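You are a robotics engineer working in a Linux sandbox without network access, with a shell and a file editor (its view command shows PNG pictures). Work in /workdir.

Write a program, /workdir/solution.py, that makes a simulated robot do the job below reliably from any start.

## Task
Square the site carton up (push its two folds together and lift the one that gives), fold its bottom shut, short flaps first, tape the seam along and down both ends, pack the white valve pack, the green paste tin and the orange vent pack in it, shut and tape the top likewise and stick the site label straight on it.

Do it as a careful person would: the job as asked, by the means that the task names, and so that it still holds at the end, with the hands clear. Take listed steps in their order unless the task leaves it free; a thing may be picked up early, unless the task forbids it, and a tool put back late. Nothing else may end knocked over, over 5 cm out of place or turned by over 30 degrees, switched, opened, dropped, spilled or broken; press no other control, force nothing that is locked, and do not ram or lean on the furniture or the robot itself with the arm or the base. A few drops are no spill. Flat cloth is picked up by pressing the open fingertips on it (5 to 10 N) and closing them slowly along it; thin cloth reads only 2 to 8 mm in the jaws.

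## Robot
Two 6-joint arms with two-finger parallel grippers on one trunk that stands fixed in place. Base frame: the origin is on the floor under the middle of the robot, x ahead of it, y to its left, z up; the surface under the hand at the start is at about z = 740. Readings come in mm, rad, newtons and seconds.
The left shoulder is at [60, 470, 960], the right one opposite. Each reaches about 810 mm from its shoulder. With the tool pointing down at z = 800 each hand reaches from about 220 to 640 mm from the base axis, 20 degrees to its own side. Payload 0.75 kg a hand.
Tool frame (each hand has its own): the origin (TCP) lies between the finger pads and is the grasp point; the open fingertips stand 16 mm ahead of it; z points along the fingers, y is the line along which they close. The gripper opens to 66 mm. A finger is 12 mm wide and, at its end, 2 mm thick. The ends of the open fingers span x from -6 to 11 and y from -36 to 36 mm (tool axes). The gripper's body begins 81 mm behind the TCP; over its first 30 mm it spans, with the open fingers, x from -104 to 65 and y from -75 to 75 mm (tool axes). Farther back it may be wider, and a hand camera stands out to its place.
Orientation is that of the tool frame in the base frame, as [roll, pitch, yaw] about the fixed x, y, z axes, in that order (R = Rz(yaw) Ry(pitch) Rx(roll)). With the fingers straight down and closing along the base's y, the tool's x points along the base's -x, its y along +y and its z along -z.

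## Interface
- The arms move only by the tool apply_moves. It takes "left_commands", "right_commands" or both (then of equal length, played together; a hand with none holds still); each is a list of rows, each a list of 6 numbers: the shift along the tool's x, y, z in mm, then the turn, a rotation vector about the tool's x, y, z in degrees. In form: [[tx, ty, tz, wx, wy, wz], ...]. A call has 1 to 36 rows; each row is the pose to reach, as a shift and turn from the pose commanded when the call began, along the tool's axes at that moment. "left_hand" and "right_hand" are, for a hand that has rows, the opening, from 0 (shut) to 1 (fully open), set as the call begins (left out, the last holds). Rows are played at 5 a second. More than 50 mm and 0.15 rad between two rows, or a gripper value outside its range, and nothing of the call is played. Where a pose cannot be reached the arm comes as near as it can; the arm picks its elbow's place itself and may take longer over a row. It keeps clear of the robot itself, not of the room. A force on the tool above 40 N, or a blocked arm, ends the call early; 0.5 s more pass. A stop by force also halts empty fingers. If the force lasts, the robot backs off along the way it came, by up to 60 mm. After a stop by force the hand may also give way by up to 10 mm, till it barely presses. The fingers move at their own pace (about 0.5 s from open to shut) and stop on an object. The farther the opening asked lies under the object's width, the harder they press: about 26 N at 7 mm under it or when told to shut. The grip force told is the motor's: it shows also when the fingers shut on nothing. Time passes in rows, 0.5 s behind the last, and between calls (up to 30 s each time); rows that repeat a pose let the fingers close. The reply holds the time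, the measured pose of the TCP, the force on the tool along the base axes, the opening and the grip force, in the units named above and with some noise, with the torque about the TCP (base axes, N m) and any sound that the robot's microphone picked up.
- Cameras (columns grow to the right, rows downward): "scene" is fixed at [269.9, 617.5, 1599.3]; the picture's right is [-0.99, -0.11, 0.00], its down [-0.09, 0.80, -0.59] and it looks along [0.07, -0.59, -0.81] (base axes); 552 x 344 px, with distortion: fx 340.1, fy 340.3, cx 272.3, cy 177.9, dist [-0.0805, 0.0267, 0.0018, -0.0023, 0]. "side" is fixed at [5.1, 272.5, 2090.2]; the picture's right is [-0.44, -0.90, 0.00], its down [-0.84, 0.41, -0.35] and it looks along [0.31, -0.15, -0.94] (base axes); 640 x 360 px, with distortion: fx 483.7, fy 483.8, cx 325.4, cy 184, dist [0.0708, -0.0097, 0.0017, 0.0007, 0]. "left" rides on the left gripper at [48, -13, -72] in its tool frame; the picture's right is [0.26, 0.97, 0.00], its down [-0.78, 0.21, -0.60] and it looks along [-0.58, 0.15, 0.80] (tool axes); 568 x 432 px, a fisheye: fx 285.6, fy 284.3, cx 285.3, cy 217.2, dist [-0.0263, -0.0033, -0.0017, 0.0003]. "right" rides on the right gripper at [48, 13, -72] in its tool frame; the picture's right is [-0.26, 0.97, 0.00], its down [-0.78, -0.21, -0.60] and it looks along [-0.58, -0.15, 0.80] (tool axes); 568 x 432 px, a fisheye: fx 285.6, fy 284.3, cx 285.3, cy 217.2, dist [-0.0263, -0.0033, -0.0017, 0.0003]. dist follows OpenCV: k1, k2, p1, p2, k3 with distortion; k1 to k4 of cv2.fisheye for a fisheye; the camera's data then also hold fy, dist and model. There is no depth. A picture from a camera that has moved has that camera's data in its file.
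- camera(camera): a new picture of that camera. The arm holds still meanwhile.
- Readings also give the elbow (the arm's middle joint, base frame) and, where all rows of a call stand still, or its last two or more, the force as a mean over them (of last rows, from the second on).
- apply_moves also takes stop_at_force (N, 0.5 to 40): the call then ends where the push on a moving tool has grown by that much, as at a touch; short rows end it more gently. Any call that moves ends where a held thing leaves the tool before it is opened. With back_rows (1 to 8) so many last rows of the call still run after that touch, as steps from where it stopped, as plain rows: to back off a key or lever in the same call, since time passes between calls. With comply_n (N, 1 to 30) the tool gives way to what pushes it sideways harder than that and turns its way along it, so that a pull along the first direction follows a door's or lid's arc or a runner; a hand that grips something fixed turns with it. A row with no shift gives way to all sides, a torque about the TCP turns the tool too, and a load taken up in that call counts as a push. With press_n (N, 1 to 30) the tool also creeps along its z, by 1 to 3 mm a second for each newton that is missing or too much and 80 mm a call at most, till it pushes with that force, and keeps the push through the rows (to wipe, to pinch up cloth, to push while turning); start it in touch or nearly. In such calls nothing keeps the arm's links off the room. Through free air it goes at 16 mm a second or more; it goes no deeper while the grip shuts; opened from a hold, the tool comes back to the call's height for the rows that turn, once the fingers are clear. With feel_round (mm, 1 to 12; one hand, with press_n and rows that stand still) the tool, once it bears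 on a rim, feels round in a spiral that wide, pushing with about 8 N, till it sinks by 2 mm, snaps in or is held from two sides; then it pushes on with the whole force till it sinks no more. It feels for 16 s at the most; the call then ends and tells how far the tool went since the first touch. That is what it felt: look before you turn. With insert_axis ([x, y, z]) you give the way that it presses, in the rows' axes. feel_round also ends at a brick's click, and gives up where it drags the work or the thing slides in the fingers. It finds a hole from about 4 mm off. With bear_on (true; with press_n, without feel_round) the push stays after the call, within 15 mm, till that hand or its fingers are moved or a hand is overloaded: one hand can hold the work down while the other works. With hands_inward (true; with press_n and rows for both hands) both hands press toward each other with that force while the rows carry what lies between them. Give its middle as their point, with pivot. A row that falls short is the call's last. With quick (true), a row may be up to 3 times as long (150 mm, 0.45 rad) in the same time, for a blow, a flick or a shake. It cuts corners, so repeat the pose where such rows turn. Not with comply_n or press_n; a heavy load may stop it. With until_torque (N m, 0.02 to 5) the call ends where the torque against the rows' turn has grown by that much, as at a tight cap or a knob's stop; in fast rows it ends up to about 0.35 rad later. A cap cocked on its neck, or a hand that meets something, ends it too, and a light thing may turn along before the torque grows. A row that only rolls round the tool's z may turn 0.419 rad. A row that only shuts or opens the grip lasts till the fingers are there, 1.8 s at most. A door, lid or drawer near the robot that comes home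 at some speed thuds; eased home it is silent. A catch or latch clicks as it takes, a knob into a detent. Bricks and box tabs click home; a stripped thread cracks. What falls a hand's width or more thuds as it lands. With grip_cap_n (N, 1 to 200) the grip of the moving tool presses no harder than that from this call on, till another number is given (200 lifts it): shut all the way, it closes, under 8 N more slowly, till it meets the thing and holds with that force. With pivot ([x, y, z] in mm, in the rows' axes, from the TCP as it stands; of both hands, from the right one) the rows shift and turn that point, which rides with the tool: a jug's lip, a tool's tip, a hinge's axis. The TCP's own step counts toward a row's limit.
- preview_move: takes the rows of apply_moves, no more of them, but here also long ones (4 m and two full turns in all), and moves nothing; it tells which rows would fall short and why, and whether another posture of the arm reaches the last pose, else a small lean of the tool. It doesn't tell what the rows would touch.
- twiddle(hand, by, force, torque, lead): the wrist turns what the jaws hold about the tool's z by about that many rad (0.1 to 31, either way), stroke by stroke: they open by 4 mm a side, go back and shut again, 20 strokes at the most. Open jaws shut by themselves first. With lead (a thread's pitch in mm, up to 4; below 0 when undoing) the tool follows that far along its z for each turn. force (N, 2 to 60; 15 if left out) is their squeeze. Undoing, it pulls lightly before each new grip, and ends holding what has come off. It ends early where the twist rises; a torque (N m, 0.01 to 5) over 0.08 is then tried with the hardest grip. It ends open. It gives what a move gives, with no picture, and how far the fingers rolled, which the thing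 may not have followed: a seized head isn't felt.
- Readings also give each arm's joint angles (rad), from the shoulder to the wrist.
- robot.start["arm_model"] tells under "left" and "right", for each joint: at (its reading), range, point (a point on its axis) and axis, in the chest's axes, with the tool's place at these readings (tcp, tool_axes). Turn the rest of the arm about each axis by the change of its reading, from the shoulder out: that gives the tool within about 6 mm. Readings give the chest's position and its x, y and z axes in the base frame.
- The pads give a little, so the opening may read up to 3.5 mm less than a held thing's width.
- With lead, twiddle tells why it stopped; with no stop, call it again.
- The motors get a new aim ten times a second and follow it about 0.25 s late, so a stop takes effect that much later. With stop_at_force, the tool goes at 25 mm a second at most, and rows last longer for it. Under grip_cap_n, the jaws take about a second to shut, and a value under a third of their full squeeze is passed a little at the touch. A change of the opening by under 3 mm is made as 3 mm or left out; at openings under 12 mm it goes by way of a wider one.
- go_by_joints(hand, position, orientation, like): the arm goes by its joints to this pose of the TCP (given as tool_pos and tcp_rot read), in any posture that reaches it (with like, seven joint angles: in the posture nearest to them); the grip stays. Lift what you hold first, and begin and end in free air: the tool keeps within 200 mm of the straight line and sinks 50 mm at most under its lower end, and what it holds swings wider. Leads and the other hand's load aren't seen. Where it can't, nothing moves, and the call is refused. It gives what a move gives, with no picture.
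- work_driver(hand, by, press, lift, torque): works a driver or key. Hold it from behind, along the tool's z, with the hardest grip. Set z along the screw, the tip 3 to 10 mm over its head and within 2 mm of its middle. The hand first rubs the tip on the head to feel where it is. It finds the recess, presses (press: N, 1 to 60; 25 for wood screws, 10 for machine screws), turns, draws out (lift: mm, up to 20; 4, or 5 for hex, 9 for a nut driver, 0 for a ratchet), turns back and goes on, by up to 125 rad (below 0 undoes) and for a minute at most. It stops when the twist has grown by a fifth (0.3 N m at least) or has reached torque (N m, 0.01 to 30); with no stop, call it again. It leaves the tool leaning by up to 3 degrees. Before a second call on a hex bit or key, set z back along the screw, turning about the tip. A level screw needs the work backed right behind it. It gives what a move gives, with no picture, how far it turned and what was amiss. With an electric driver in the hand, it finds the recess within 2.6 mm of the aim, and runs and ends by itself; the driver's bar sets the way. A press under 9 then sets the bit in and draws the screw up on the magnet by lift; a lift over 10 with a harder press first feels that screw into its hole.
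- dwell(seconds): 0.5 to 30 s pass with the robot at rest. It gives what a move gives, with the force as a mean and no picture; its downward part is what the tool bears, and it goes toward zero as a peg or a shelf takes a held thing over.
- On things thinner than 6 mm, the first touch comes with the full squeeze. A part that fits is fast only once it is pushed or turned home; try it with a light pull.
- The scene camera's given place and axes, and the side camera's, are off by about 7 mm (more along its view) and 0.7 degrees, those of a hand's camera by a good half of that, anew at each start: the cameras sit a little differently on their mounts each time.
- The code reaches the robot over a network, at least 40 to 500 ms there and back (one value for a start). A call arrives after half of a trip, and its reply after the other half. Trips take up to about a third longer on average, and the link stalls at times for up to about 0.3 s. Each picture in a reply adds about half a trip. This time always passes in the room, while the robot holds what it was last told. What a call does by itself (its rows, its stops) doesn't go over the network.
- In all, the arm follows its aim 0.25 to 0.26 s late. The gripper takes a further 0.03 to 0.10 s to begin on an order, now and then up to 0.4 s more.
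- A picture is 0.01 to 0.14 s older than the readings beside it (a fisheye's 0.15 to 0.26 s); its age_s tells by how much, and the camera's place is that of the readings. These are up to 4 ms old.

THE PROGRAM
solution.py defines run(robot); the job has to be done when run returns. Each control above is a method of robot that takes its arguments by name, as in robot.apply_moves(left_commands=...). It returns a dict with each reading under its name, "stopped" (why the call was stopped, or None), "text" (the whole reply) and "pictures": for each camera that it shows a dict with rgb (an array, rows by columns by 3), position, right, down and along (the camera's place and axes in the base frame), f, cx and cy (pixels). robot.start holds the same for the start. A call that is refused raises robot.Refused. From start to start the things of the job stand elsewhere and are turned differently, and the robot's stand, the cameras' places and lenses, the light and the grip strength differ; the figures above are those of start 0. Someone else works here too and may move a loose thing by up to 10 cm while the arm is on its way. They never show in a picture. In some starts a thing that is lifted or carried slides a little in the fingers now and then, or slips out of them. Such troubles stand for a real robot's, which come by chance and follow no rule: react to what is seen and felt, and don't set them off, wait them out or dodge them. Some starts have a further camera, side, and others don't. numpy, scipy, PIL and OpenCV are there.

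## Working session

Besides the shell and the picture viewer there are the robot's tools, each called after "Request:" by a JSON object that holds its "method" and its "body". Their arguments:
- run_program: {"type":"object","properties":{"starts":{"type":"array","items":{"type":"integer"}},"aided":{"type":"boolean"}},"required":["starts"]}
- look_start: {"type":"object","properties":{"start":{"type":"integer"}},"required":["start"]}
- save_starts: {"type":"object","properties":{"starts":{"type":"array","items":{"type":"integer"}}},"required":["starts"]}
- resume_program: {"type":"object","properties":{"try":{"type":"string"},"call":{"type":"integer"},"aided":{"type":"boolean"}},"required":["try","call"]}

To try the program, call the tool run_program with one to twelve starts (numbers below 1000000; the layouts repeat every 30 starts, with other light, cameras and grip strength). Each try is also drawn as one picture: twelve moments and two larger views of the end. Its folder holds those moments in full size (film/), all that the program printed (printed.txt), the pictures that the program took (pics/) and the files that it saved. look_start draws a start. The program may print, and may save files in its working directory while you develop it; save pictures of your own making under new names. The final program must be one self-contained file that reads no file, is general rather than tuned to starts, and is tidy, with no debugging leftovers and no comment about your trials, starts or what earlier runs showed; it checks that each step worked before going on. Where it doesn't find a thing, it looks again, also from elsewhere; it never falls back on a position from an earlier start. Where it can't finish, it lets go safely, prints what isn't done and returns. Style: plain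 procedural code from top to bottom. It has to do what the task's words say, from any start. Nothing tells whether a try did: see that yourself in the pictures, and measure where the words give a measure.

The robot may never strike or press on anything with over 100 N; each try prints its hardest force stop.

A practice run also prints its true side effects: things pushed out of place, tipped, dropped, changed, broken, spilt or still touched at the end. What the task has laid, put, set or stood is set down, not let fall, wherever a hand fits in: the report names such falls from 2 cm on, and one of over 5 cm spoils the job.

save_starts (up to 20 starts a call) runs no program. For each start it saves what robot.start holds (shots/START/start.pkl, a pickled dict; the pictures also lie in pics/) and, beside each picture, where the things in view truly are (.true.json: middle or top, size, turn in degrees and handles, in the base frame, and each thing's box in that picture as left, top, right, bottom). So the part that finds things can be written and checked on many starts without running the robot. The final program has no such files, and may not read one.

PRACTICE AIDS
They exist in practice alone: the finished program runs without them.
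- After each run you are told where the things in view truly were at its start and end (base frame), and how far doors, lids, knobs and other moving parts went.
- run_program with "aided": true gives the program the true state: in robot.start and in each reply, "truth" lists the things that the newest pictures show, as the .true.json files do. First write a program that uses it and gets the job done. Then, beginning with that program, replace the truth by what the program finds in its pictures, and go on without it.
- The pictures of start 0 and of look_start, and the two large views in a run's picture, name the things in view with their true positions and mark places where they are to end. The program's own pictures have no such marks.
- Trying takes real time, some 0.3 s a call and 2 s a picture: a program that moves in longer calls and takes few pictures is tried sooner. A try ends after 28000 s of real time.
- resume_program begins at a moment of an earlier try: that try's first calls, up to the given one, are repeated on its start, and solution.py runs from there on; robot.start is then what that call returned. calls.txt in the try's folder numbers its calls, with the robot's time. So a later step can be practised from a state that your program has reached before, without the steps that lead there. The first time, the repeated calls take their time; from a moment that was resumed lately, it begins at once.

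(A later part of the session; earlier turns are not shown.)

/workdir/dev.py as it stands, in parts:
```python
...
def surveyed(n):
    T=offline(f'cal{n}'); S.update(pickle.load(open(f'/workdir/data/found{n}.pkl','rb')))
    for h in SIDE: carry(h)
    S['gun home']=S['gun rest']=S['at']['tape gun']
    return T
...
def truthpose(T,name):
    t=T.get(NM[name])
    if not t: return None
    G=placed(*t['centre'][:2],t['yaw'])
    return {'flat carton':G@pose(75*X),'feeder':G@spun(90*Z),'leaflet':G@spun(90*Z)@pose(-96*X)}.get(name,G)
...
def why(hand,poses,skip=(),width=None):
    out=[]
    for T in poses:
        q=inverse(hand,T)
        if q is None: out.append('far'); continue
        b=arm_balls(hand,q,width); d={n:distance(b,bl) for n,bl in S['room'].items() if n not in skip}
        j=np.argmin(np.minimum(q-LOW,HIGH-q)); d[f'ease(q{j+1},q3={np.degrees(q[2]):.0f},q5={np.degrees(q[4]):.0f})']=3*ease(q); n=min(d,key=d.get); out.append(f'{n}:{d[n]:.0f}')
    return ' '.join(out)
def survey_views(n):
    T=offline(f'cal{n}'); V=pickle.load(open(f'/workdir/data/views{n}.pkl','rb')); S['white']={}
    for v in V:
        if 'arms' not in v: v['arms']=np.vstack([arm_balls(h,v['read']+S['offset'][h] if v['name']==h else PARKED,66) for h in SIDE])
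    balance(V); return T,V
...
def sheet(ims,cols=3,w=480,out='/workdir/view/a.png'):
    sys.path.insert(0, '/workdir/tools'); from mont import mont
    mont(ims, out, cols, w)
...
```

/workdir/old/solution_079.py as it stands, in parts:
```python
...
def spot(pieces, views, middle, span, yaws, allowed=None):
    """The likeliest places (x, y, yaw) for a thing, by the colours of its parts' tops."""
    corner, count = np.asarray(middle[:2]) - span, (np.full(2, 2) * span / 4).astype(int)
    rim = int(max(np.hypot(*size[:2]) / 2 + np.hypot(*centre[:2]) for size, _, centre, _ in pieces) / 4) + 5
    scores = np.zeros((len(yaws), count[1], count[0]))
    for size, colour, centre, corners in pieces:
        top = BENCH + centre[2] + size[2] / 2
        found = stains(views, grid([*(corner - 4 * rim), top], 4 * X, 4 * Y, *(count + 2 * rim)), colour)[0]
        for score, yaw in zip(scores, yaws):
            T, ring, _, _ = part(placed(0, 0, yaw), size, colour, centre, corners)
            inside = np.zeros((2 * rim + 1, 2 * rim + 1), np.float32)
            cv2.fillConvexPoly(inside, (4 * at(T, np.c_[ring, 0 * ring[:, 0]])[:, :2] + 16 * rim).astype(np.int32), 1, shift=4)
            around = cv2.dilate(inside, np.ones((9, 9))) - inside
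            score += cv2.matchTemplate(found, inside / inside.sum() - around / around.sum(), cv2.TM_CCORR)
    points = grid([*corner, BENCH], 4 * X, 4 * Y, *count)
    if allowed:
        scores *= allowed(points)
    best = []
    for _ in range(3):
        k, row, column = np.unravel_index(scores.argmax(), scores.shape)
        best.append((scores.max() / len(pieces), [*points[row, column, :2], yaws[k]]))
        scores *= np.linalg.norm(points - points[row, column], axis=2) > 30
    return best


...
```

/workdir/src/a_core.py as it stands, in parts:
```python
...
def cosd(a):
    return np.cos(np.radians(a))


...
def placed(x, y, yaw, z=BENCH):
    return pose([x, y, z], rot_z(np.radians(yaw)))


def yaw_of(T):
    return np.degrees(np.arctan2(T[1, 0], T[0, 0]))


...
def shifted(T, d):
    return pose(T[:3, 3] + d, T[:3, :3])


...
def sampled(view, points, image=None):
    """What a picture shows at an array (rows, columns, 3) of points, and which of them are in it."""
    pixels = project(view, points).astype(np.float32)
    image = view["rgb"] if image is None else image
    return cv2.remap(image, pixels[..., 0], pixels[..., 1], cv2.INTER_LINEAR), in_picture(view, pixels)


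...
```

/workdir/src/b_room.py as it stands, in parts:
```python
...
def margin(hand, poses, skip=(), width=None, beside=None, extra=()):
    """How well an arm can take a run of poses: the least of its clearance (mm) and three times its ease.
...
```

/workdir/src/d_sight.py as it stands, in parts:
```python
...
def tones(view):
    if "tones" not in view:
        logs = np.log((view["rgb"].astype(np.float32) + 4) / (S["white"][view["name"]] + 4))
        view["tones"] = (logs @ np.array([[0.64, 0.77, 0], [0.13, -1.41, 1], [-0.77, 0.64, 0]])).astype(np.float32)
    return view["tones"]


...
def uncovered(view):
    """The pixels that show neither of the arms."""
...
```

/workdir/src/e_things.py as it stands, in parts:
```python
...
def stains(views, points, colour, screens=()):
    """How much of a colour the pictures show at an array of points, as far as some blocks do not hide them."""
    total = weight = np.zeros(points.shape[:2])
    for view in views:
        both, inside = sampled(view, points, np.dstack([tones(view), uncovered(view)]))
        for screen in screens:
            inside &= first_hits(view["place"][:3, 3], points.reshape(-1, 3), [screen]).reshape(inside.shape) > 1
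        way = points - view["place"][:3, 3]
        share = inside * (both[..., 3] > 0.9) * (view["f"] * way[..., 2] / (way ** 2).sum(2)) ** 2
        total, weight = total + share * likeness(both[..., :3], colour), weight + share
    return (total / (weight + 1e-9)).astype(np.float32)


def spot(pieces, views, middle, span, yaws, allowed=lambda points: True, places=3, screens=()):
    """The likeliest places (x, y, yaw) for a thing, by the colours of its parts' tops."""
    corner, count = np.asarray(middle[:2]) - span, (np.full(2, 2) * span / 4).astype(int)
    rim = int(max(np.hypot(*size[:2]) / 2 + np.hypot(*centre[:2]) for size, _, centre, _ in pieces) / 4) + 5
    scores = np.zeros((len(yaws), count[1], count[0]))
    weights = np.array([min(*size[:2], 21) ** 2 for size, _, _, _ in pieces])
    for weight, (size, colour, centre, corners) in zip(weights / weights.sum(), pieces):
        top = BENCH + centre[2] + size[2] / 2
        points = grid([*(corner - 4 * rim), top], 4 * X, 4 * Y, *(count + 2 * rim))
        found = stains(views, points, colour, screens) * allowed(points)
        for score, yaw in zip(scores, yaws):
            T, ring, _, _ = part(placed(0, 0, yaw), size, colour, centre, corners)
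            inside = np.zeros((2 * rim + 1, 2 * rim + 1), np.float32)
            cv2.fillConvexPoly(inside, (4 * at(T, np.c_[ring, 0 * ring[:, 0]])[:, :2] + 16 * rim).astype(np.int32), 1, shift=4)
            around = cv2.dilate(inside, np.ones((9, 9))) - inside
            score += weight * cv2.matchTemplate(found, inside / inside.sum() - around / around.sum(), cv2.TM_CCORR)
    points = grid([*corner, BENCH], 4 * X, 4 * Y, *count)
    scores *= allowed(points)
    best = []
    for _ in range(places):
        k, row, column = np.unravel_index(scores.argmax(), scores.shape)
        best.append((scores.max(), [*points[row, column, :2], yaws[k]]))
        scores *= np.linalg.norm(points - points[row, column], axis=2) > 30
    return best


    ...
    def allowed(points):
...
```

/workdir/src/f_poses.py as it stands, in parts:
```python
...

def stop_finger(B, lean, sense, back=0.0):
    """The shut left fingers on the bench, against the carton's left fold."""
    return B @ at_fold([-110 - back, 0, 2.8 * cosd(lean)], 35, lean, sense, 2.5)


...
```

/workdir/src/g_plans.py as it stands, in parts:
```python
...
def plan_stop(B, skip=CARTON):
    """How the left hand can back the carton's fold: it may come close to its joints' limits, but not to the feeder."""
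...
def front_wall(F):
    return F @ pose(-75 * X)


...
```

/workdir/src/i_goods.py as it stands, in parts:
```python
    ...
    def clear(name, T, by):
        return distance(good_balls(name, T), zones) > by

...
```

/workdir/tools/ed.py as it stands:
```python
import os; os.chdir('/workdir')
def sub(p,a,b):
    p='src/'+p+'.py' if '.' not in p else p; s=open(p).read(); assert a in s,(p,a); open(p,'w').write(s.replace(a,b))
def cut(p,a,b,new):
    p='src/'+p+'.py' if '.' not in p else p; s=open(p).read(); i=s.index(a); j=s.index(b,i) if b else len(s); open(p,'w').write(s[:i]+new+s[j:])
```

```bash
cd /workdir && cat > /tmp/a.py <<'E'
import sys; sys.path.insert(0,'/workdir'); sys.path.insert(0,'/workdir/tools')
from findall import *
def tt(H,G,pts):
    P=at(G,np.array([pts],float)); out=[]
    for v in H:
        both,inside=sampled(v,P,np.dstack([tones(v),uncovered(v),v['rgb']])); ok=inside&(both[...,3]>.9); d=np.linalg.norm(v['place'][:3,3]-P[0,0])
        if ok.all() and d<420: out.append(np.median(both[ok],0))
    out=np.array(out); return ' '.join('%4.0f'%x for x in np.median(out,0)[:3]*100)+' ('+' '.join('%3.0f'%x for x in np.median(out,0)[4:])+')'
for n in (1022,1005,1027,1011,1008,1007,3,28,11,23,34,10,18):
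    T,V=survey_views(n); H=[v for v in V if v['name'] in SIDE]; S.update(pickle.load(open(f'/workdir/data/found{n}.pkl','rb')))
    G=S['at'].get('vent pack',truthpose(T,'vent pack')); G=placed(*G[:2,3],yaw_of(truthpose(T,'vent pack')))
    print('%4d'%n,S['white']['left'],'orange',tt(H,G,[[x,y,32] for x in(-20,0,20) for y in(-14,14)]),'stripe',tt(H,G,[[x,0,32] for x in(-20,0,20)]),'card',tt(H,S['at']['flat carton'],[[x,y,9] for x in(-120,-60) for y in(-20,20)]),'green',tt(H,S['at']['paste tin'],[[x,0,36] for x in(-9,0,9)]))
E
python3 /tmp/a.py
```

```text
1022 [201. 193. 163.] orange   11   -1   14 (244 223 171) stripe  -15    7   23 (245 245 241) card   22   -1    9 (212 177 131) green  -15  -29   19 (180 233 188)
numpy/_core/fromnumeric.py:3860: RuntimeWarning: Mean of empty slice.
  return _methods._mean(a, axis=axis, dtype=dtype,
numpy/_core/_methods.py:144: RuntimeWarning: invalid value encountered in scalar divide
  ret = ret.dtype.type(ret / rcount)
Traceback (most recent call last):
  File "/tmp/a.py", line 12, in <module>
    print('%4d'%n,S['white']['left'],'orange',tt(H,G,[[x,y,32] for x in(-20,0,20) for y in(-14,14)]),'stripe',tt(H,G,[[x,0,32] for x in(-20,0,20)]),'card',tt(H,S['at']['flat carton'],[[x,y,9] for x in(-120,-60) for y in(-20,20)]),'green',tt(H,S['at']['paste tin'],[[x,0,36] for x in(-9,0,9)]))
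                                                                                                                                                           ~~^^^^^^^^^^^^^^^^^^^^^^^^^^^^^^^^^^^^^^^^^^^^^^^^^^^^^^^^^^^^^^^^^^^^^^^^
  File "/tmp/a.py", line 8, in tt
    out=np.array(out); return ' '.join('%4.0f'%x for x in np.median(out,0)[:3]*100)+' ('+' '.join('%3.0f'%x for x in np.median(out,0)[4:])+')'
                                                          ~~~~~~~~~~~~~~~~^^^^
IndexError: invalid index to scalar variable.
```

```bash
cd /workdir && sed -i 's/d<420/d<480/; s/    out=np.array(out); return/    if not out: return "-"\n    out=np.array(out); return/' /tmp/a.py && python3 /tmp/a.py; cat > /tmp/b.py <<'E'
import sys; sys.path.insert(0,'/workdir'); sys.path.insert(0,'/workdir/tools')
from findall import *
T,V=survey_views(1022)
sheet([cv2.rotate(v['rgb'][:,:,::-1].copy(),cv2.ROTATE_180) for v in V if v['name']=='left'][:6],3,450)
E
python3 /tmp/b.py
```

```text
1022 [201. 193. 163.] orange   11   -1   14 (244 223 171) stripe  -15    7   24 (245 245 244) card   21   -1   11 (221 187 138) green  -15  -29   19 (180 233 188)
1005 [209. 199. 176.] orange   36  -14    4 (254 208 129) stripe  -12    4   24 (254 254 254) card - green  -15  -58   21 (137 232 156)
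1027 [194. 175. 150.] orange   27   -7   21 (255 206 136) stripe  -18    2   36 (252 252 251) card   20   -1   20 (241 197 142) green  -15  -51   19 (137 213 143)
1011 [216. 197. 173.] orange   26   -3   11 (250 199 142) stripe  -12    3   32 (253 248 247) card   24   -0   11 (225 180 134) green  -16  -62   15 (140 216 148)
1008 [175. 165. 141.] orange   31    2   18 (235 178 119) stripe  -16    6   48 (240 242 242) card   21   -0   21 (223 185 132) green  -14  -69   16 (110 194 120)
1007 [184. 185. 164.] orange   58   -1    4 (231 159  89) stripe   -7    4   32 (235 237 230) card   21    0   15 (221 191 145) green  -19  -56   24 (122 228 158)
   3 [164. 159. 140.] orange   54    1   -1 (220 157  91) stripe   -9    5   39 (235 237 230) card   21   -1   20 (230 195 144) green  -18  -73    8 ( 88 172 109)
  28 [163. 155. 139.] orange   49    2   -1 (229 154  96) stripe  -10    2   41 (231 229 226) card   21   -0   20 (209 172 131) green  -19  -60   15 (104 181 127)
  11 [169. 159. 145.] orange   51    2    1 (250 161  94) stripe   -6    1   44 (253 250 245) card   22   -1   24 (232 193 150) green  -16  -61   21 (116 197 136)
  23 [180. 174. 153.] orange   37    3   -0 (198 179 144) stripe   49    2    1 (214 144  89) card   22    0   11 (201 166 124) green  -17  -61    7 (100 176 118)
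  34 [142. 134. 117.] orange   79    1   -6 (226 127  57) stripe   -5    2   48 (221 218 203) card   23   -1    8 (168 137  98) green  -17  -52   21 ( 98 162 116)
  10 [138. 133. 111.] orange   64    3    2 (223 137  67) stripe   -7    3   47 (220 217 196) card   23   -0   18 (189 155 109) green  -20  -75   17 ( 81 158  97)
  18 [138. 128. 112.] orange   66    4    5 (202 120  60) stripe   -9    2   58 (211 206 197) card   23   -1   16 (165 133  97) green  -16  -72   15 ( 81 150  92)
```

View /workdir/view/a.png

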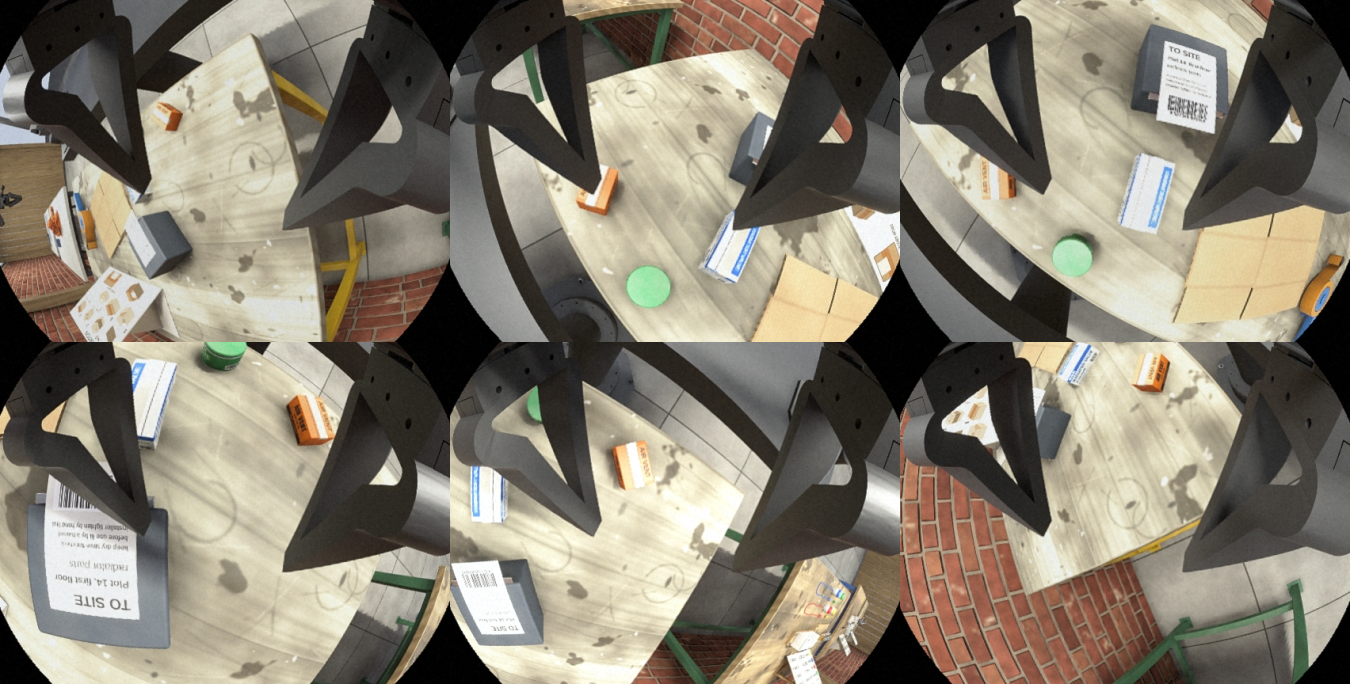

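```bash
cd /workdir && cat > /tmp/e.py <<'E'
import sys; sys.path.insert(0,'/workdir/tools')
from ed import *
sub('e_things','''    weights = np.array([min(*size[:2], 21) ** 2 for size, _, _, _ in pieces])
    for weight, (size, colour, centre, corners) in zip(weights / weights.sum(), pieces):
''','''    for size, colour, centre, corners in pieces:
''')
sub('e_things','score += weight * cv2','score += cv2')
sub('e_things','best.append((scores.max(),','best.append((scores.max() / len(pieces),')
sub('d_sight','''        view["tones"] = (logs @ np.array([[0.64, 0.77, 0], [0.13, -1.41, 1], [-0.77, 0.64, 0]])).astype(np.float32)
''','''        shades = (logs @ np.array([[0.64, 0.77, 0], [0.13, -1.41, 1], [-0.77, 0.64, 0]])).astype(np.float32)
        burnt = np.clip((view["rgb"][..., 0] - 225.0) / 30, 0, 1)  # near full scale, warm colours come out too weak
        shades[..., 0] += 0.8 * burnt * np.maximum(shades[..., 0], 0)
        view["tones"] = shades
''')
E
python3 /tmp/e.py; export OMP_NUM_THREADS=1; time (python3 tools/findall.py half 0 > /tmp/f0 & python3 tools/findall.py half 1 > /tmp/f1; wait); sort -n /tmp/f0 /tmp/f1 | awk -F'|' '{print substr($1,1,5) $6 "|" $7 "|" $8}' | paste - -
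```

```text
   0 78 64  71 |74 83 124 |33 59  59 dev 3.9 yaw 0.6	   1 87 55  70 |76 90 140 |50 79  88 dev 8.4 yaw 1.0
   2 68 91  78 |79 85 148 |37 71  67 dev 4.8 yaw 1.4	   3 77 86 106 |85 96 159 |34 86  78 dev 3.2 yaw 3.0
   4 73 93  84 |79 86 139 |34 67  68 dev 4.6 yaw 3.4	   5 64 83  76 |71 82 121 |34 69  81 dev 6.9 yaw 2.8
   6 78 79  58 |75 94 150 |43 65  72 dev 7.9 yaw 1.6	   7 70 87 102 |74 76 116 |34 73  63 dev 3.3 yaw 1.1
   8 77 73  80 |83 78 130 |51 83  80 dev 4.5 yaw 0.9	   9 70 90  86 |72 83 124 |35 70  75 dev 3.5 yaw 1.4
  10 73 82  80 |67 75 106 |30 63  55 dev 2.5 yaw 0.8	  11 73 79  86 |71 92 124 |35 59  62 dev 4.9 yaw 1.4
  12 63 83  64 |80 89 155 |36 81  77 dev 3.1 yaw 0.4	  13 67 90  41 |71 78 122 |33 68  57 dev 6.0 yaw 1.3
  14 68 92  79 |84 78 139 |30 51  52 dev 7.4 yaw 1.1	  15 78 84  65 |70 91 131 |34 78  72 dev 10.5 yaw 2.8
  16 84 78  82 |70 79 112 |42 71  74 dev 3.3 yaw 1.7	  17 59 76  70 |69 86 132 |32 68  70 dev 4.8 yaw 0.7
  18 57 76  60 |84 81 140 |41 88  90 dev 2.4 yaw 0.8	  19 55 87  85 |76 84 130 |39 73  72 dev 3.5 yaw 1.2
  20 78 92  84 |79 89 146 |37 60  61 dev 2.6 yaw 0.9	  21 79 74  69 |82 83 142 |40 80  78 dev 2.5 yaw 1.2
  22 57 71  57 |77 85 143 |35 73  77 dev 4.1 yaw 0.8	  23 75 73  74 |78 92 149 |32 66  48 dev 10.5 yaw 1.3
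  24 70 83  78 |68 83 129 |38 70  73 dev 4.9 yaw 0.8	  25 74 81  95 |69 77 127 |48 83  85 dev 2.7 yaw 1.1
  26 54 75  87 |79 84 147 |36 73  79 dev 6.3 yaw 0.7	  27 77 81  85 |78 94 141 |43 75  81 dev 3.3 yaw 0.9
  28 76 77  86 |68 87 124 |41 70  69 dev 3.8 yaw 1.0	  29 60 86  78 |74 75 113 |33 76  68 dev 4.3 yaw 0.8
  34 64 92 101 |80 82 139 |  LOST   MISSING dev 4.8 yaw 0.9	1004 69 82  68 |84 80 136 |32 59  64 dev 6.9 yaw 2.9
1005 82 83  71 |44 71  93 |39 72  72 dev 10.9 yaw 2.9	1006 77 81  87 |75 77 122 |43 73  75 dev 3.3 yaw 0.5
1007 65 80  47 |68 85 118 |40 74  70 dev 3.7 yaw 0.6	1008 72 74  55 |83 74 130 |43 73  74 dev 2.3 yaw 0.4
1011 81 71  83 |80 79 138 |39 69  69 dev 4.5 yaw 0.9	1014 79 72  90 |68 79 121 |40 71  72 dev 4.3 yaw 0.4
1019 54 83  91 |74 69 109 |35 67  67 dev 3.9 yaw 1.1	1020 69 74  72 |75 84 118 |30 65  57 dev 4.0 yaw 1.1
1022 79 64  83 |58 84 117 |  LOST   MISSING dev 4.7 yaw 1.4	1027 80 66  86 |74 71 131 |38 66  69 dev 5.7 yaw 0.5
real	2m35.248s
user	4m27.979s
sys	0m1.136s
```

```bash
cd /workdir && cat > /tmp/e.py <<'E'
import sys; sys.path.insert(0,'/workdir/tools')
from ed import *
cut('d_sight','''        shades = (logs @''','''    return view["tones"]''','''        view["tones"] = (logs @ np.array([[0.64, 0.77, 0], [0.13, -1.41, 1], [-0.77, 0.64, 0]])).astype(np.float32)
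''')
sub('e_things','''        both, inside = sampled(view, points, np.dstack([tones(view), uncovered(view)]))
        for screen in''','''        both, inside = sampled(view, points, np.dstack([tones(view), uncovered(view)]))
        burnt = np.clip((sampled(view, points)[0][..., 0] - 225.0) / 30, 0, 1)  # near full scale, warm colours come out weak
        both[..., 0] += burnt * np.maximum(both[..., 0], 0)
        for screen in''')
sub('e_things','''    scores = np.zeros((len(yaws), count[1], count[0]))
    for size, colour, centre, corners in pieces:''','''    scores = np.zeros((len(pieces), len(yaws), count[1], count[0]))
    for piece_scores, (size, colour, centre, corners) in zip(scores, pieces):''')
sub('e_things','zip(scores, yaws)','zip(piece_scores, yaws)')
sub('e_things','''    scores *= allowed(points)
''','''    scores = np.minimum(scores.mean(0), 3 * scores[0]) * allowed(points)
''')
sub('e_things','best.append((scores.max() / len(pieces),','best.append((scores.max(),')
E
python3 /tmp/e.py; export OMP_NUM_THREADS=1; time (python3 tools/findall.py half 0 > /tmp/f0 & python3 tools/findall.py half 1 > /tmp/f1; wait); sort -n /tmp/f0 /tmp/f1 | awk -F'|' '{print substr($1,1,5) substr($2,1,3) substr($3,1,3) substr($4,1,3) "|" $8}' | paste - - -
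```

```text
   0 94 56 50 |34 64  54 dev 3.9 yaw 0.6	   1 91 57 60 |50 74  78 dev 8.5 yaw 1.0	   2 94 58 57 |37 70  71 dev 4.8 yaw 1.4
   3 92 54 51 |34 81  83 dev 3.2 yaw 2.2	   4 94 58 51 |34 81  77 dev 4.6 yaw 0.9	   5 94 53 63 |34 74  71 dev 6.9 yaw 2.5
   6 95 48 56 |43 81  76 dev 8.3 yaw 1.6	   7 89 60 56 |34 73  68 dev 3.3 yaw 1.1	   8 93 44 56 |51 68  64 dev 4.5 yaw 0.9
   9 89 52 63 |35 82  78 dev 3.5 yaw 1.0	  10 91 59 55 |30 67  55 dev 2.4 yaw 0.8	  11 88 59 59 |36 57  61 dev 4.8 yaw 1.4
  12 91 56 62 |37 83  74 dev 3.1 yaw 0.3	  13 94 52 56 |33 70  63 dev 6.0 yaw 0.8	  14 94 60 48 |30 65  54 dev 7.4 yaw 0.8
  15 93 53 52 |34 79  68 dev 10.5 yaw 1.8	  16 94 56 52 |42 69  69 dev 3.3 yaw 0.6	  17 93 53 55 |32 74  62 dev 4.8 yaw 0.7
  18 91 59 53 |41 90  76 dev 2.3 yaw 0.6	  19 91 57 58 |39 79  76 dev 3.5 yaw 1.2	  20 94 50 59 |37 72  65 dev 2.7 yaw 0.8
  21 93 49 58 |40 82  79 dev 2.8 yaw 1.2	  22 90 54 41 |35 79  72 dev 4.2 yaw 0.8	  23 88 54 61 |33 76  58 dev 10.5 yaw 1.3
  24 92 57 55 |38 72  65 dev 5.0 yaw 0.6	  25 91 55 56 |48 72  78 dev 2.7 yaw 1.1	  26 92 45 53 |36 78  80 dev 6.1 yaw 0.7
  27 94 52 59 |42 80  74 dev 3.3 yaw 0.3	  28 92 55 59 |40 66  73 dev 3.8 yaw 0.7	  29 89 54 51 |33 80  73 dev 4.3 yaw 0.8
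  34 94 61 54 |27 60  48 dev 4.3 yaw 1.2	1004 95 60 55 |32 71  56 dev 6.9 yaw 1.0	1005 92 42 50 |40 54  54 dev 10.9 yaw 2.0
1006 94 60 45 |43 73  82 dev 3.3 yaw 0.5	1007 93 55 56 |40 79  74 dev 3.7 yaw 0.7	1008 91 54 53 |43 64  64 dev 2.4 yaw 0.4
1011 93 33 57 |41 60  59 dev 4.4 yaw 0.9	1014 92 48 58 |40 68  67 dev 4.5 yaw 0.4	1019 89 56 54 |35 68  64 dev 3.9 yaw 1.1
1020 92 58 48 |30 65  53 dev 4.0 yaw 1.2	1022 90 38 53 |29 57  44 dev 4.9 yaw 1.4	1027 89 50 60 |38 51  64 dev 5.9 yaw 0.5
real	2m39.625s
user	5m1.894s
sys	0m6.822s
```

```bash
cd /workdir; for n in 21 47; do grep -n "CHECK\|fork\|square_up" runs/088_start$n/log.txt | cut -c1-170; done; grep -n "fold_over" runs/088_start21/trace.txt | head -16; grep -n "fold_over" runs/088_start47/trace.txt | head -16; cat src/c_carton.py; grep -n "def plan_stop" -A22 src/g_plans.py
```

```text
2:  45 CHECKPOINT t21_1 088_start21 45
20: 181 CHECKPOINT t21_2 088_start21 181
23: 206 square_up share 0.18 K [ 435. -322.  779.] -58 err [ 0.8 -0.9 -0.4] [0.2 0.1 0.4] upper [-0. -0.  0. -1.] true [-0.  0.  0.  0.] shear -62/-63
24: 215   [stopped: stopped in row 4 (right hand): the held thing left the tool; the commanded pose is now the square_up/fold_over ]
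25: 222 fork check [(23, np.float64(0.17)), (7, np.float64(0.25)), (-25, np.float64(0.25))] true -55.2
26: 231 square_up share 0.96 K [ 382. -236.  788.] -58 err [ 0.8 -1.3 -1.3] [ 0.1 -0.   0.3] upper [-2.  1.  1. -2.] true [-0.  0.  0.  0.] shear -55/-55
27: 241   [stopped: stopped in row 5 (right hand): the held thing left the tool; the commanded pose is now the square_up/fold_over ]
28: 247 fork check [(16, np.float64(0.9)), (-2, np.float64(0.31)), (-16, np.float64(0.57))] true 16.8
29: 256 square_up share 0.94 K [ 367. -188.  818.] -58 err [ 0.3 -1.2 -0.3] [0.2 0.1 0.3] upper [ 0. -1.  2. -2.] true [-0. -1.  1.  0.] shear -9/-9
30: 256 CHECKPOINT t21_3 088_start21 256
2:  45 CHECKPOINT t47_1 088_start47 45
16: 135 CHECKPOINT t47_2 088_start47 135
19: 161 square_up share 0.37 K [ 467. -229.  779.] -89 err [-0.3  0.1 -0.3] [ 0.1 -0.1  0.4] upper [-1.  1.  1. -3.] true [-0.  0.  0.  0.] shear -62/-62
20: 177 fork check [(17, np.float64(0.22)), (2, np.float64(0.14)), (-11, np.float64(0.28))] true -58.3
21: 186 square_up share 0.97 K [ 468. -135.  784.] -93 err [-0.1  0.4 -0.7] [ 0.1 -0.   0.4] upper [ 3.  1.  1. -2.] true [0. 0. 0. 0.] shear -59/-58
22: 200 square_up share 0.19 K [ 468. -228.  747.] -93 err [ 0.   0.4 -0.4] [0.1 0.  0.3] upper [3. 1. 1. 2.] true [0. 0. 0. 0.] shear -88/-88
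28: 266 square_up share 0.32 K [ 469. -216.  777.] -93 err [-0.1  0.2 -0.2] [0.  0.  0.4] upper [-0.  1.  1. -1.] true [0. 0. 0. 0.] shear -64/-64
29: 282 fork check [(16, np.float64(0.82)), (6, np.float64(0.57)), (-16, np.float64(0.52))] true 16.0
30: 283   [stopped: stopped in row 4 (right hand): the held thing left the tool; the commanded pose is now the square_up/fold_over ]
31: 292 square_up share 0.87 K [ 474. -157.  818.] -94 err [-0.2 -0.5 -1.6] [-0.1 -0.1  0.2] upper [ 0.  1.  2. -1.] true [0. 0. 0. 0.] shear -14/-14
32: 292 CHECKPOINT t47_3 088_start47 292
208:208 apply_ fold_over:113  L14 [ 334. -166.  756.] F[-7. 16.  3.] w0.0 
210:210 apply_ fold_over:115  R8 [ 526. -471.  817.] F[11. -4. -5.] w23.8 
211:211 apply_ fold_over:117  R20 [ 472. -382.  900.] F[12. -3. -1.] w24.1 
212:212 apply_ fold_over:119  R4 [ 471. -382.  898.] F[ 4. -4. 14.] w28.1 
213:213 apply_ fold_over:120  L11 [ 326. -154.  858.] F[-0. -1. -5.] w0.0 
215:215 apply_ fold_over:122  R8 [ 461. -366.  898.] F[1. 0. 1.] w24.0 
216:216 apply_ fold_over:122  L5 [ 351.  533. 1103.] F[ 4.  2. -2.] w65.8 R5 [ 450. -347.  896.] F[11.  1. -3.] w24.0 
217:217 apply_ fold_over:123  R5 [ 440. -330.  895.] F[ 9.  1. -2.] w24.0 
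221:221 dwell fold_over:124  
222:222 camera fold_over:124 right 
223:223 apply_ fold_over:131  R12 [ 405. -270.  862.] F[ 9.  2. -2.] w24.0 
224:224 apply_ fold_over:132  R16 [ 458. -353.  909.] F[-8.  0.  2.] w24.0 
233:233 apply_ fold_over:113  L12 [288. -78. 760.] F[-4.  7.  4.] w0.0 
235:235 apply_ fold_over:115  R7 [ 472. -383.  837.] F[10.  0. -5.] w24.2 
236:236 apply_ fold_over:117  R18 [ 422. -298.  901.] F[10. -2. -3.] w24.3 
237:237 apply_ fold_over:119  R4 [ 421. -298.  900.] F[ 2. -4. 15.] w24.9 
163:163 apply_ fold_over:113  L13 [472. -38. 763.] F[-7.  8.  3.] w0.0 
166:166 apply_ fold_over:115  R7 [ 457. -403.  817.] F[0. 0. 3.] w24.2 
167:167 apply_ fold_over:117  R20 [ 458. -300.  891.] F[ 1. -3. -4.] w23.8 
168:168 apply_ fold_over:119  R4 [ 459. -300.  891.] F[ 5. -5. 15.] w24.2 
169:169 apply_ fold_over:120  L11 [470. -24. 865.] F[ 1. -0. -6.] w0.0 
171:171 apply_ fold_over:122  R8 [ 455. -260.  886.] F[-6. -3.  1.] w23.8 
172:172 apply_ fold_over:123  R5 [ 456. -240.  879.] F[-6. -2.  2.] w23.8 
176:176 dwell fold_over:124  
177:177 camera fold_over:124 right 
178:178 apply_ fold_over:131  R12 [ 459. -172.  850.] F[-6. -4.  2.] w23.8 
179:179 apply_ fold_over:132  R16 [ 456. -265.  892.] F[ 8.  2. -3.] w23.8 
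268:268 apply_ fold_over:113  L13 [486. -28. 764.] F[-8.  8.  3.] w0.0 
271:271 apply_ fold_over:115  R7 [ 448. -390.  812.] F[ 2. -1.  1.] w24.2 
272:272 apply_ fold_over:117  R21 [ 453. -283.  892.] F[ 1. -2. -4.] w24.6 
273:273 apply_ fold_over:119  R4 [ 453. -282.  892.] F[ 0. -3. 15.] w25.4 
274:274 apply_ fold_over:120  L11 [490. -14. 866.] F[ 2. -2. -6.] w0.0 


# ---------------------------------------------------------------- the carton's shape

LENGTH, WIDTH, HEIGHT, BOARD, FLAP = 227.0, 157.0, 105.5, 3.5, 76.0
STILTS = 51.0 + FLAP  # height of the carton's middle when it stands on straight flaps
FAR, BACK, NEAR, FRONT = range(4)  # its sides, along +x, +y, -x and -y; FAR and NEAR are the short ones
SIDES = ("far", "back", "near", "front")
OPEN, SHUT = (0, 0, 0, 0), (90, 90, 90, 90)


def carton(K, upper=OPEN, lower=OPEN, shear=0.0):
    """K is its middle, with x along its length and z toward the upper flaps; flaps count degrees inward."""
    return dict(K=K, upper=np.array(upper, float), lower=np.array(lower, float), shear=shear)


def lying(B, angle, upper=OPEN, lower=OPEN):
    """The carton on its front wall, whose middle is at B, with the short walls raised by an angle."""
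    return carton(B @ pose([75 * cosd(angle), 0, BOARD + 75 * sind(angle)], turn(90 * X)), upper, lower, angle - 90)


def lying_on(box):
    """The middle of the wall that a lying carton rests on."""
    return box["K"] @ inv(lying(np.eye(4), box["shear"] + 90)["K"])


def hinge(box, side, end=1):
    """Frame of a flap's crease: x along it, y inward, z along the straight flap."""
    across = rot_z(np.radians(box["shear"])) @ Y
    if side in (FAR, NEAR):
        out, middle, rise = (1 - side) * np.cross(across, Z), (1 - side) * 110 * X, 47.0
    else:
        out, middle, rise = (2 - side) * Y, (2 - side) * 75 * across, 51.0
    return box["K"] @ pose(middle + out * BOARD / 2 + end * rise * Z, np.column_stack([np.cross(-out, end * Z), -out, end * Z]))


def flap(box, side, angle, end=1):
    """Frame of a flap that is folded inward by an angle."""
    return hinge(box, side, end) @ pose(np.zeros(3), rot_x(-np.radians(angle)))


def carton_parts(box, without=()):
    parts = []
    for side in range(4):
        span, rise = (150, 47) if side in (FAR, NEAR) else (220, 51)
        parts.append(part(hinge(box, side), [span + 2, BOARD, 2 * rise + 2], "card", [0, 0, -rise]))
        parts += [part(flap(box, side, box[name][side], end), [span - 4, BOARD, FLAP], "card", [0, 0, FLAP / 2])
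                  for end, name in ((1, "upper"), (-1, "lower")) if end < 0 or side not in without]
    return parts


def outline(parts, spacing=30.0):
    """Balls along the edges of some flat parts."""
    balls = []
    for T, _, half, _ in parts:
        steps = [np.linspace(-h, h, int(2 * h / spacing) + 2) if h > 5 else [0.0] for h in half]
        points = lattice(*steps, 2.0)
        balls.append(moved(T, points[(np.abs(points[:, :3]) > half - 1e-6).any(1)]))
    return np.vstack(balls)
14:def plan_stop(B, skip=CARTON):
15-    """How the left hand can back the carton's fold: it may come close to its joints' limits, but not to the feeder."""
16-    def rate(*option):
17-        poses = [shifted(stop_finger(B, *option, 14), rise * Z) for rise in (55, 28, 0)] + [stop_finger(B, *option)]
18-        return margin(L, poses, ("bench", *skip), 0, extra=[(back, half + 6) for back, half in S["room"]["feeder"]]) + 9
19-
20-    return choose(rate, product((0, -12, 12, -22), (1, -1)))
21-
22-
23-def rate_fork(B, skip=CARTON):
24-    return margin(R, [fold_push(B, 2, 34)] + [fold_fork(B, a) for a in (25, 50, 90, 135)], ("bench", *skip), 24) + 7
25-
26-
27-def raising(box, K):
28-    """The carton's poses from lying to standing at K. It lands backward, which rights it if it hangs askew."""
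29-    return [shifted(between(box["K"], K, t), rise * Z - ahead * K[:3, 1]) for t, rise, ahead in
30-            ((0, 25, 0), (0.25, 60, 15), (0.5, 65, 40), (0.75, 70, 65), (1, 65, 85), (1, 28, 50), (1, 8, 17), (1, 0, 0))]
31-
32-
33-def onto_flap(box, side, *grip):
34-    """The right hand's way onto an upper flap, leaning a little while the fingers have room for that."""
35-    pitch = -1 if side == BACK and box["K"][2, 2] > 0.5 else 1
36-    return [deep_pinch(box, side, *grip, short, pitch * lean) for short, lean in ((108, 20), (68, 16), (38, 7), (-2, 0))]
```

```bash
cd /workdir && sed -n 1,95p src/b_room.py; cat tools/dry.py | head -80; cat tools/dryall.sh
```

```text
# ---------------------------------------------------------------- keeping clear

def lattice(xs, ys, zs, radius):
    return np.array([[x, y, z, radius] for x in xs for y in ys for z in zs], float)


FINGER = np.vstack([lattice(np.array([-1, 0, 1]) * wide + (z + 64) / 24, [r, thick - r], [z], r)
                    for z, wide, thick, r in ((14, 4, 2, 1), (4, 6, 6, 2), (-8, 9, 10, 3), (-20, 11, 14, 4),
                                              (-34, 14, 21, 5), (-48, 18, 26, 6), (-64, 18, 26, 6))])
HAND = np.vstack([lattice([-11, 11], np.linspace(-64, 64, 9), [-86], 11),
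                  lattice([30, 52], [-22, 0, 22], [-80], 14),
                  lattice([-46, -65, -84, -103], [-11, 11], [-107, -125], 11),
                  lattice([0], [0], np.linspace(-125, -205, 5), 38)])


def grip_balls(width):
    """The gripper as balls (x, y, z, radius) in the tool frame."""
    finger = FINGER + [0, width / 2, 0, 0]
    return np.vstack([finger, finger * [1, -1, 1, 1], HAND])


def moved(T, balls):
    return np.column_stack([at(T, balls[:, :3]), balls[:, 3]])


def arm_balls(hand, q, width=None, laden=True):
    upper, fore, _, T = links(hand, q)
    held = [moved(T, S["held"][hand])] if laden and S["held"][hand] is not None else []
    return np.vstack([moved(T, grip_balls(opening(hand) if width is None else width)),
                      moved(fore, lattice([0], [0], np.linspace(0, 280, 8), 38)),
                      moved(upper, lattice([0], [0], [180, 240, 290], 45))] + held)


def block(T, size, centre=(0, 0, 0)):
    return inv(T @ pose(centre)), np.asarray(size, float) / 2


def room(skip=()):
    return [b for name, blocks in S["room"].items() if name not in skip for b in blocks]


def distance(balls, blocks):
    """The least distance between some balls and some blocks."""
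    if not blocks:
        return 999.0
    back, half = np.array([b[0] for b in blocks]), np.array([b[1] for b in blocks])
    d = np.abs(balls[:, :3] @ back[:, :3, :3].transpose(0, 2, 1) + back[:, None, :3, 3]) - half[:, None]
    return (np.linalg.norm(np.maximum(d, 0), axis=2) + np.minimum(d.max(2), 0) - balls[:, 3]).min()


def apart(a, b):
    a, b = a[a[:, 3] > 4.5], b[b[:, 3] > 4.5]
    d2 = (a[:, :3] ** 2).sum(1)[:, None] + (b[:, :3] ** 2).sum(1) - 2 * a[:, :3] @ b[:, :3].T
    return (np.sqrt(np.maximum(d2, 0)) - a[:, 3:] - b[:, 3]).min()


def other(hand):
    return "left" if hand == "right" else "right"


def ease(q):
    """Degrees to the nearest joint limit or stretched joint, where the wrist's counts as well."""
    return leeway(q) if q is None else min(leeway(q), np.degrees(q[4]) - 8)


def margin(hand, poses, skip=(), width=None, beside=None, extra=()):
    """How well an arm can take a run of poses: the least of its clearance (mm) and three times its ease.

    It is to keep clear of the room, of some extra blocks and of the balls beside it."""
    path = [inverse(hand, T) for T in poses]
    least = 3 * min(ease(q) for q in path)
    if least < 0:
        return least - 50
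    if len(path) > 1 and np.abs(np.diff(path, axis=0)).max() > 1.7:
        return -50.0
    blocks = room(skip) + list(extra)
    for q in path:
        balls = arm_balls(hand, q, width)
        least = min(least, distance(balls, blocks), 999 if beside is None else apart(balls, beside))
    return least


def choose(rate, options, enough=20.0):
    """The first option that is rated well enough, or else the best one; with its rating."""
    best = (-9999.0, None)
    for option in options:
        best = max(best, (rate(*option), option), key=lambda b: b[0])
        if best[0] >= enough:
            break
    return best


LEVERS = np.array([600, 600, 500, 250, 300, 150])  # mm by which the hand moves for each joint's turn by 1 rad
"""dry run without physics: perfect world, logs the tightest clearances per step"""
import sys; sys.path.insert(0,'/workdir')
import dev
from dev import *
G=vars(dev); TIGHT={}; COUNT={}
def fake_play(paths,grip=None,push=None,**o):
    push=push or {}; w=where(); COUNT['rows']=COUNT.get('rows',0)+len(next(iter(paths.values())))+3
    for h,x in (grip or {}).items(): S['reply'][h+'_grip_width']=x
    n=len(next(iter(paths.values())))
    for k in list(range(0,n,2))+[n-1]:
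        q={h:paths[h][k] if h in paths else S['aim'][h] for h in SIDE}; B={h:arm_balls(h,q[h]) for h in SIDE}
        d={'arms':apart(B[L],B[R])}
        for h in paths:
            body=arm_balls(h,q[h],laden=False)[len(FINGER)*2:]
            for name,bl in S['room'].items(): d[h[0]+':'+name]=distance(body if name in('carton','flat carton','bench') or 'take' in w or 'stick' in w or 'set_down' in w else B[h],bl)
            d[h[0]+':ease']=3*ease(q[h])
        for name,v in d.items():
            if v<TIGHT.get((w,name),8): TIGHT[(w,name)]=v
    for h in paths: S['aim'][h]=np.array(paths[h][-1]); S['read'][h]=S['aim'][h]-S['offset'][h]; S['push'][h]=push.get(h,np.zeros(3))
    return False
def fake_grip(hand,width,rows=3,**o):
    f=sys._getframe(1); n=f.f_code.co_name
    if width==0: width={'pinch':2.6,'take_gun':21.8}.get(n,0) if n!='take_good' else size_of(f.f_locals['name'])[1]-.6
    S['reply'][hand+'_grip_width']=width; return width
def fake_look(hand): COUNT['pics']=COUNT.get('pics',0)+1; return dict(name=hand)
def fake_find(name,*a): return True
G.update(play=fake_play,set_grip=fake_grip,look=fake_look,find=fake_find,fit=lambda shape,guess,*a,**k:(np.array(guess,float),.9,0),print=lambda *a:None)
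for k,v in dict(swing_flaps=lambda b,v:b,tape_laid=lambda *a:True,seen_inside=lambda *a:True,see_label=lambda *a:np.zeros(3),stains=lambda *a:(np.zeros(3),0)).items(): G[k]=v
first=int(os.environ.get('FIRST',1)); last=int(os.environ.get('LAST',99))
for n in map(int,sys.argv[1:]) if sys.argv[1:] else range(30):
    S.clear(); surveyed(n); TIGHT.clear(); COUNT.clear(); out=[]; t00=time.time()
    if first>1: S.update(pickle.load(open(f'/tmp/dry{n}_{first}.pkl','rb')))
    for k in range(first,min(last+1,len(STEPS))):
        t0=time.time(); r0=COUNT.get('rows',0)
        try: STEPS[k][1]()
        except Exception as e:
            out.append(f'\n   FAILED {k} {e!r} '+' < '.join(f'{f.name}:{f.lineno}' for f in traceback.extract_tb(e.__traceback__)[::-1])); break
        out.append(f"{k}:{(COUNT.get('rows',0)-r0)/5:.0f}/{time.time()-t0:.0f}")
        pickle.dump({k:v for k,v in S.items() if k!='robot'},open(f'/tmp/dry{n}_{k+1}.pkl','wb'))
    print(n,'pics',COUNT.get('pics'),' '.join(out)); t=[f'{w} {x} {v:.0f}' for (w,x),v in TIGHT.items() if v<float(os.environ.get('BELOW',4)) and not(x[2:]=='carton' and w.split('/')[-1] in('fold_short','carry_carton','pack','square_up'))]
    if t: print('    ','; '.join(t),flush=True)
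cd /workdir; (timeout 570 python tools/dry.py $(seq 0 2 28) > /tmp/d1.txt 2>&1 &  timeout 570 python tools/dry.py $(seq 1 2 29) > /tmp/d2.txt 2>&1; wait); cat /tmp/d1.txt /tmp/d2.txt | sed -E 's/ [0-9]+:[0-9]+\/[0-4]\b//g' | cut -c1-300
```

```bash
cd /workdir && sed -i 's/stains=lambda \*a:(np.zeros(3),0)/stains=lambda *a:np.zeros(3)/' tools/dry.py && cat > /tmp/e.py <<'E'
import sys; sys.path.insert(0,'/workdir/tools')
from ed import *
sub('f_poses','def stop_finger(B, lean, sense, back=0.0):','def stop_finger(B, lean, sense, back=0.0, tilt=35.0):')
sub('f_poses','2.8 * cosd(lean)], 35, lean','2.8 * cosd(lean)], tilt, lean')
E
python3 /tmp/e.py; cat > /tmp/a.py <<'E'
import sys; sys.path.insert(0,'/workdir')
from dev import *
for n in range(30):
    S.clear(); surveyed(n); S.update(pickle.load(open(f'/tmp/dry{n}_2.pkl','rb'))); B=front_wall(S['at']['flat carton']); r,stop=plan_stop(B)
    f=lambda st,t:margin(L,[stop_finger(B,*st,1,t),shifted(stop_finger(B,*st,14,t),8*Z)],('bench',*CARTON),0)
    print(n,B[:2,3].round(),round(yaw_of(B)),stop,round(r),[round(f(stop,t)) for t in(35,40,44,48)],'any',[round(max(f(st,t) for st in product((0,-12,12,-22),(stop[1],)))) for t in(44,48)],why(L,[stop_finger(B,*stop,1,48)],('bench',*CARTON),0))
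E
python3 /tmp/a.py
```

```text
0 [396. -96.] -80 (0, 1) 22 [27, 17, 10, 2] any [31, 22] feeder:5
1 [ 428. -186.] -74 (0, 1) 23 [30, 23, 16, 9] any [16, 13] feeder:10
2 [ 438. -190.] -64 (0, 1) 39 [33, 8, -59, -58] any [37, 31] ease(q5,q3=82,q5=5):-8
3 [430. -22.] -89 (-12, 1) 30 [25, 25, 18, 10] any [30, 21] feeder:10
4 [ 426. -125.] -90 (-12, 1) 30 [28, 25, 18, 10] any [18, 21] feeder:10
5 [ 409. -115.] -93 (-12, 1) 34 [28, 26, 19, 12] any [19, 35] feeder:12
6 [ 388. -184.] -70 (0, 1) 27 [21, 1, -54, 7] any [47, 47] ease(q5,q3=91,q5=10):7
7 [ 439. -139.] -85 (0, -1) 33 [30, -56, 4, 31] any [16, 31] feeder:37
8 [ 447. -164.] -95 (0, 1) 22 [23, 18, 10, 3] any [31, 24] feeder:5
9 [ 433. -213.] -73 (0, 1) 43 [35, 33, 21, 16] any [28, 16] ease(q5,q3=74,q5=13):16
10 [469. -76.] -90 (-12, 1) 31 [34, 26, 20, 12] any [21, 25] feeder:12
11 [ 425. -157.] -92 (-12, -1) 18 [18, -65, 8, 6] any [8, 6] feeder:17
12 [ 411. -172.] -65 (0, 1) 23 [17, -57, -63, 2] any [36, 38] ease(q5,q3=91,q5=9):2
13 [ 425. -242.] -61 (0, 1) 32 [24, 29, 8, -62] any [28, 30] ease(q5,q3=68,q5=6):-7
14 [ 413. -139.] -71 (0, 1) 21 [19, 10, 12, 13] any [13, 41] feeder:13
15 [421. -90.] -75 (0, 1) 38 [31, 30, 37, 44] any [41, 44] ease(q5,q3=104,q5=24):49
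16 [ 430. -193.] -80 (0, 1) 24 [29, 19, 11, 2] any [11, 5] feeder:5
17 [ 467. -168.] -89 (-22, 1) 22 [15, -54, -57, 1] any [-10, 1] vent pack:1
18 [ 457. -157.] -84 (-22, 1) 17 [10, -64, -66, 2] any [6, 5] ease(q5,q3=85,q5=9):2
19 [ 402. -159.] -69 (0, 1) 23 [16, 0, 1, 14] any [3, 27] ease(q5,q3=95,q5=13):14
20 [ 424. -230.] -96 (-22, 1) 23 [24, 17, 8, 8] any [17, 8] ease(q2,q3=65,q5=11):8
21 [ 418. -247.] -89 (-22, 1) 20 [19, 17, -53, -70] any [4, -2] ease(q5,q3=65,q5=3):-16
22 [448. -28.] -85 (0, 1) 31 [34, 28, 23, 19] any [44, 55] feeder:20
23 [ 451. -162.] -92 (0, 1) 23 [27, 18, 11, 4] any [32, 25] feeder:6
24 [ 420. -153.] -95 (0, 1) 27 [31, 24, 18, 13] any [40, 34] feeder:15
25 [ 462. -174.] -89 (0, -1) 23 [16, 16, 3, -64] any [3, 19] ease(q6,q3=59,q5=38):-14
26 [ 427. -240.] -88 (-12, 1) 21 [13, 18, 21, 15] any [21, 15] feeder:15
27 [ 405. -167.] -61 (-12, 1) 49 [42, 29, -64, 30] any [24, 30] ease(q6,q3=92,q5=18):30
28 [ 450. -137.] -78 (0, 1) 22 [29, 22, 17, 10] any [17, 18] feeder:12
29 [ 420. -163.] -74 (0, -1) 44 [37, 24, -54, 25] any [22, 25] ease(q5,q3=88,q5=16):25
```

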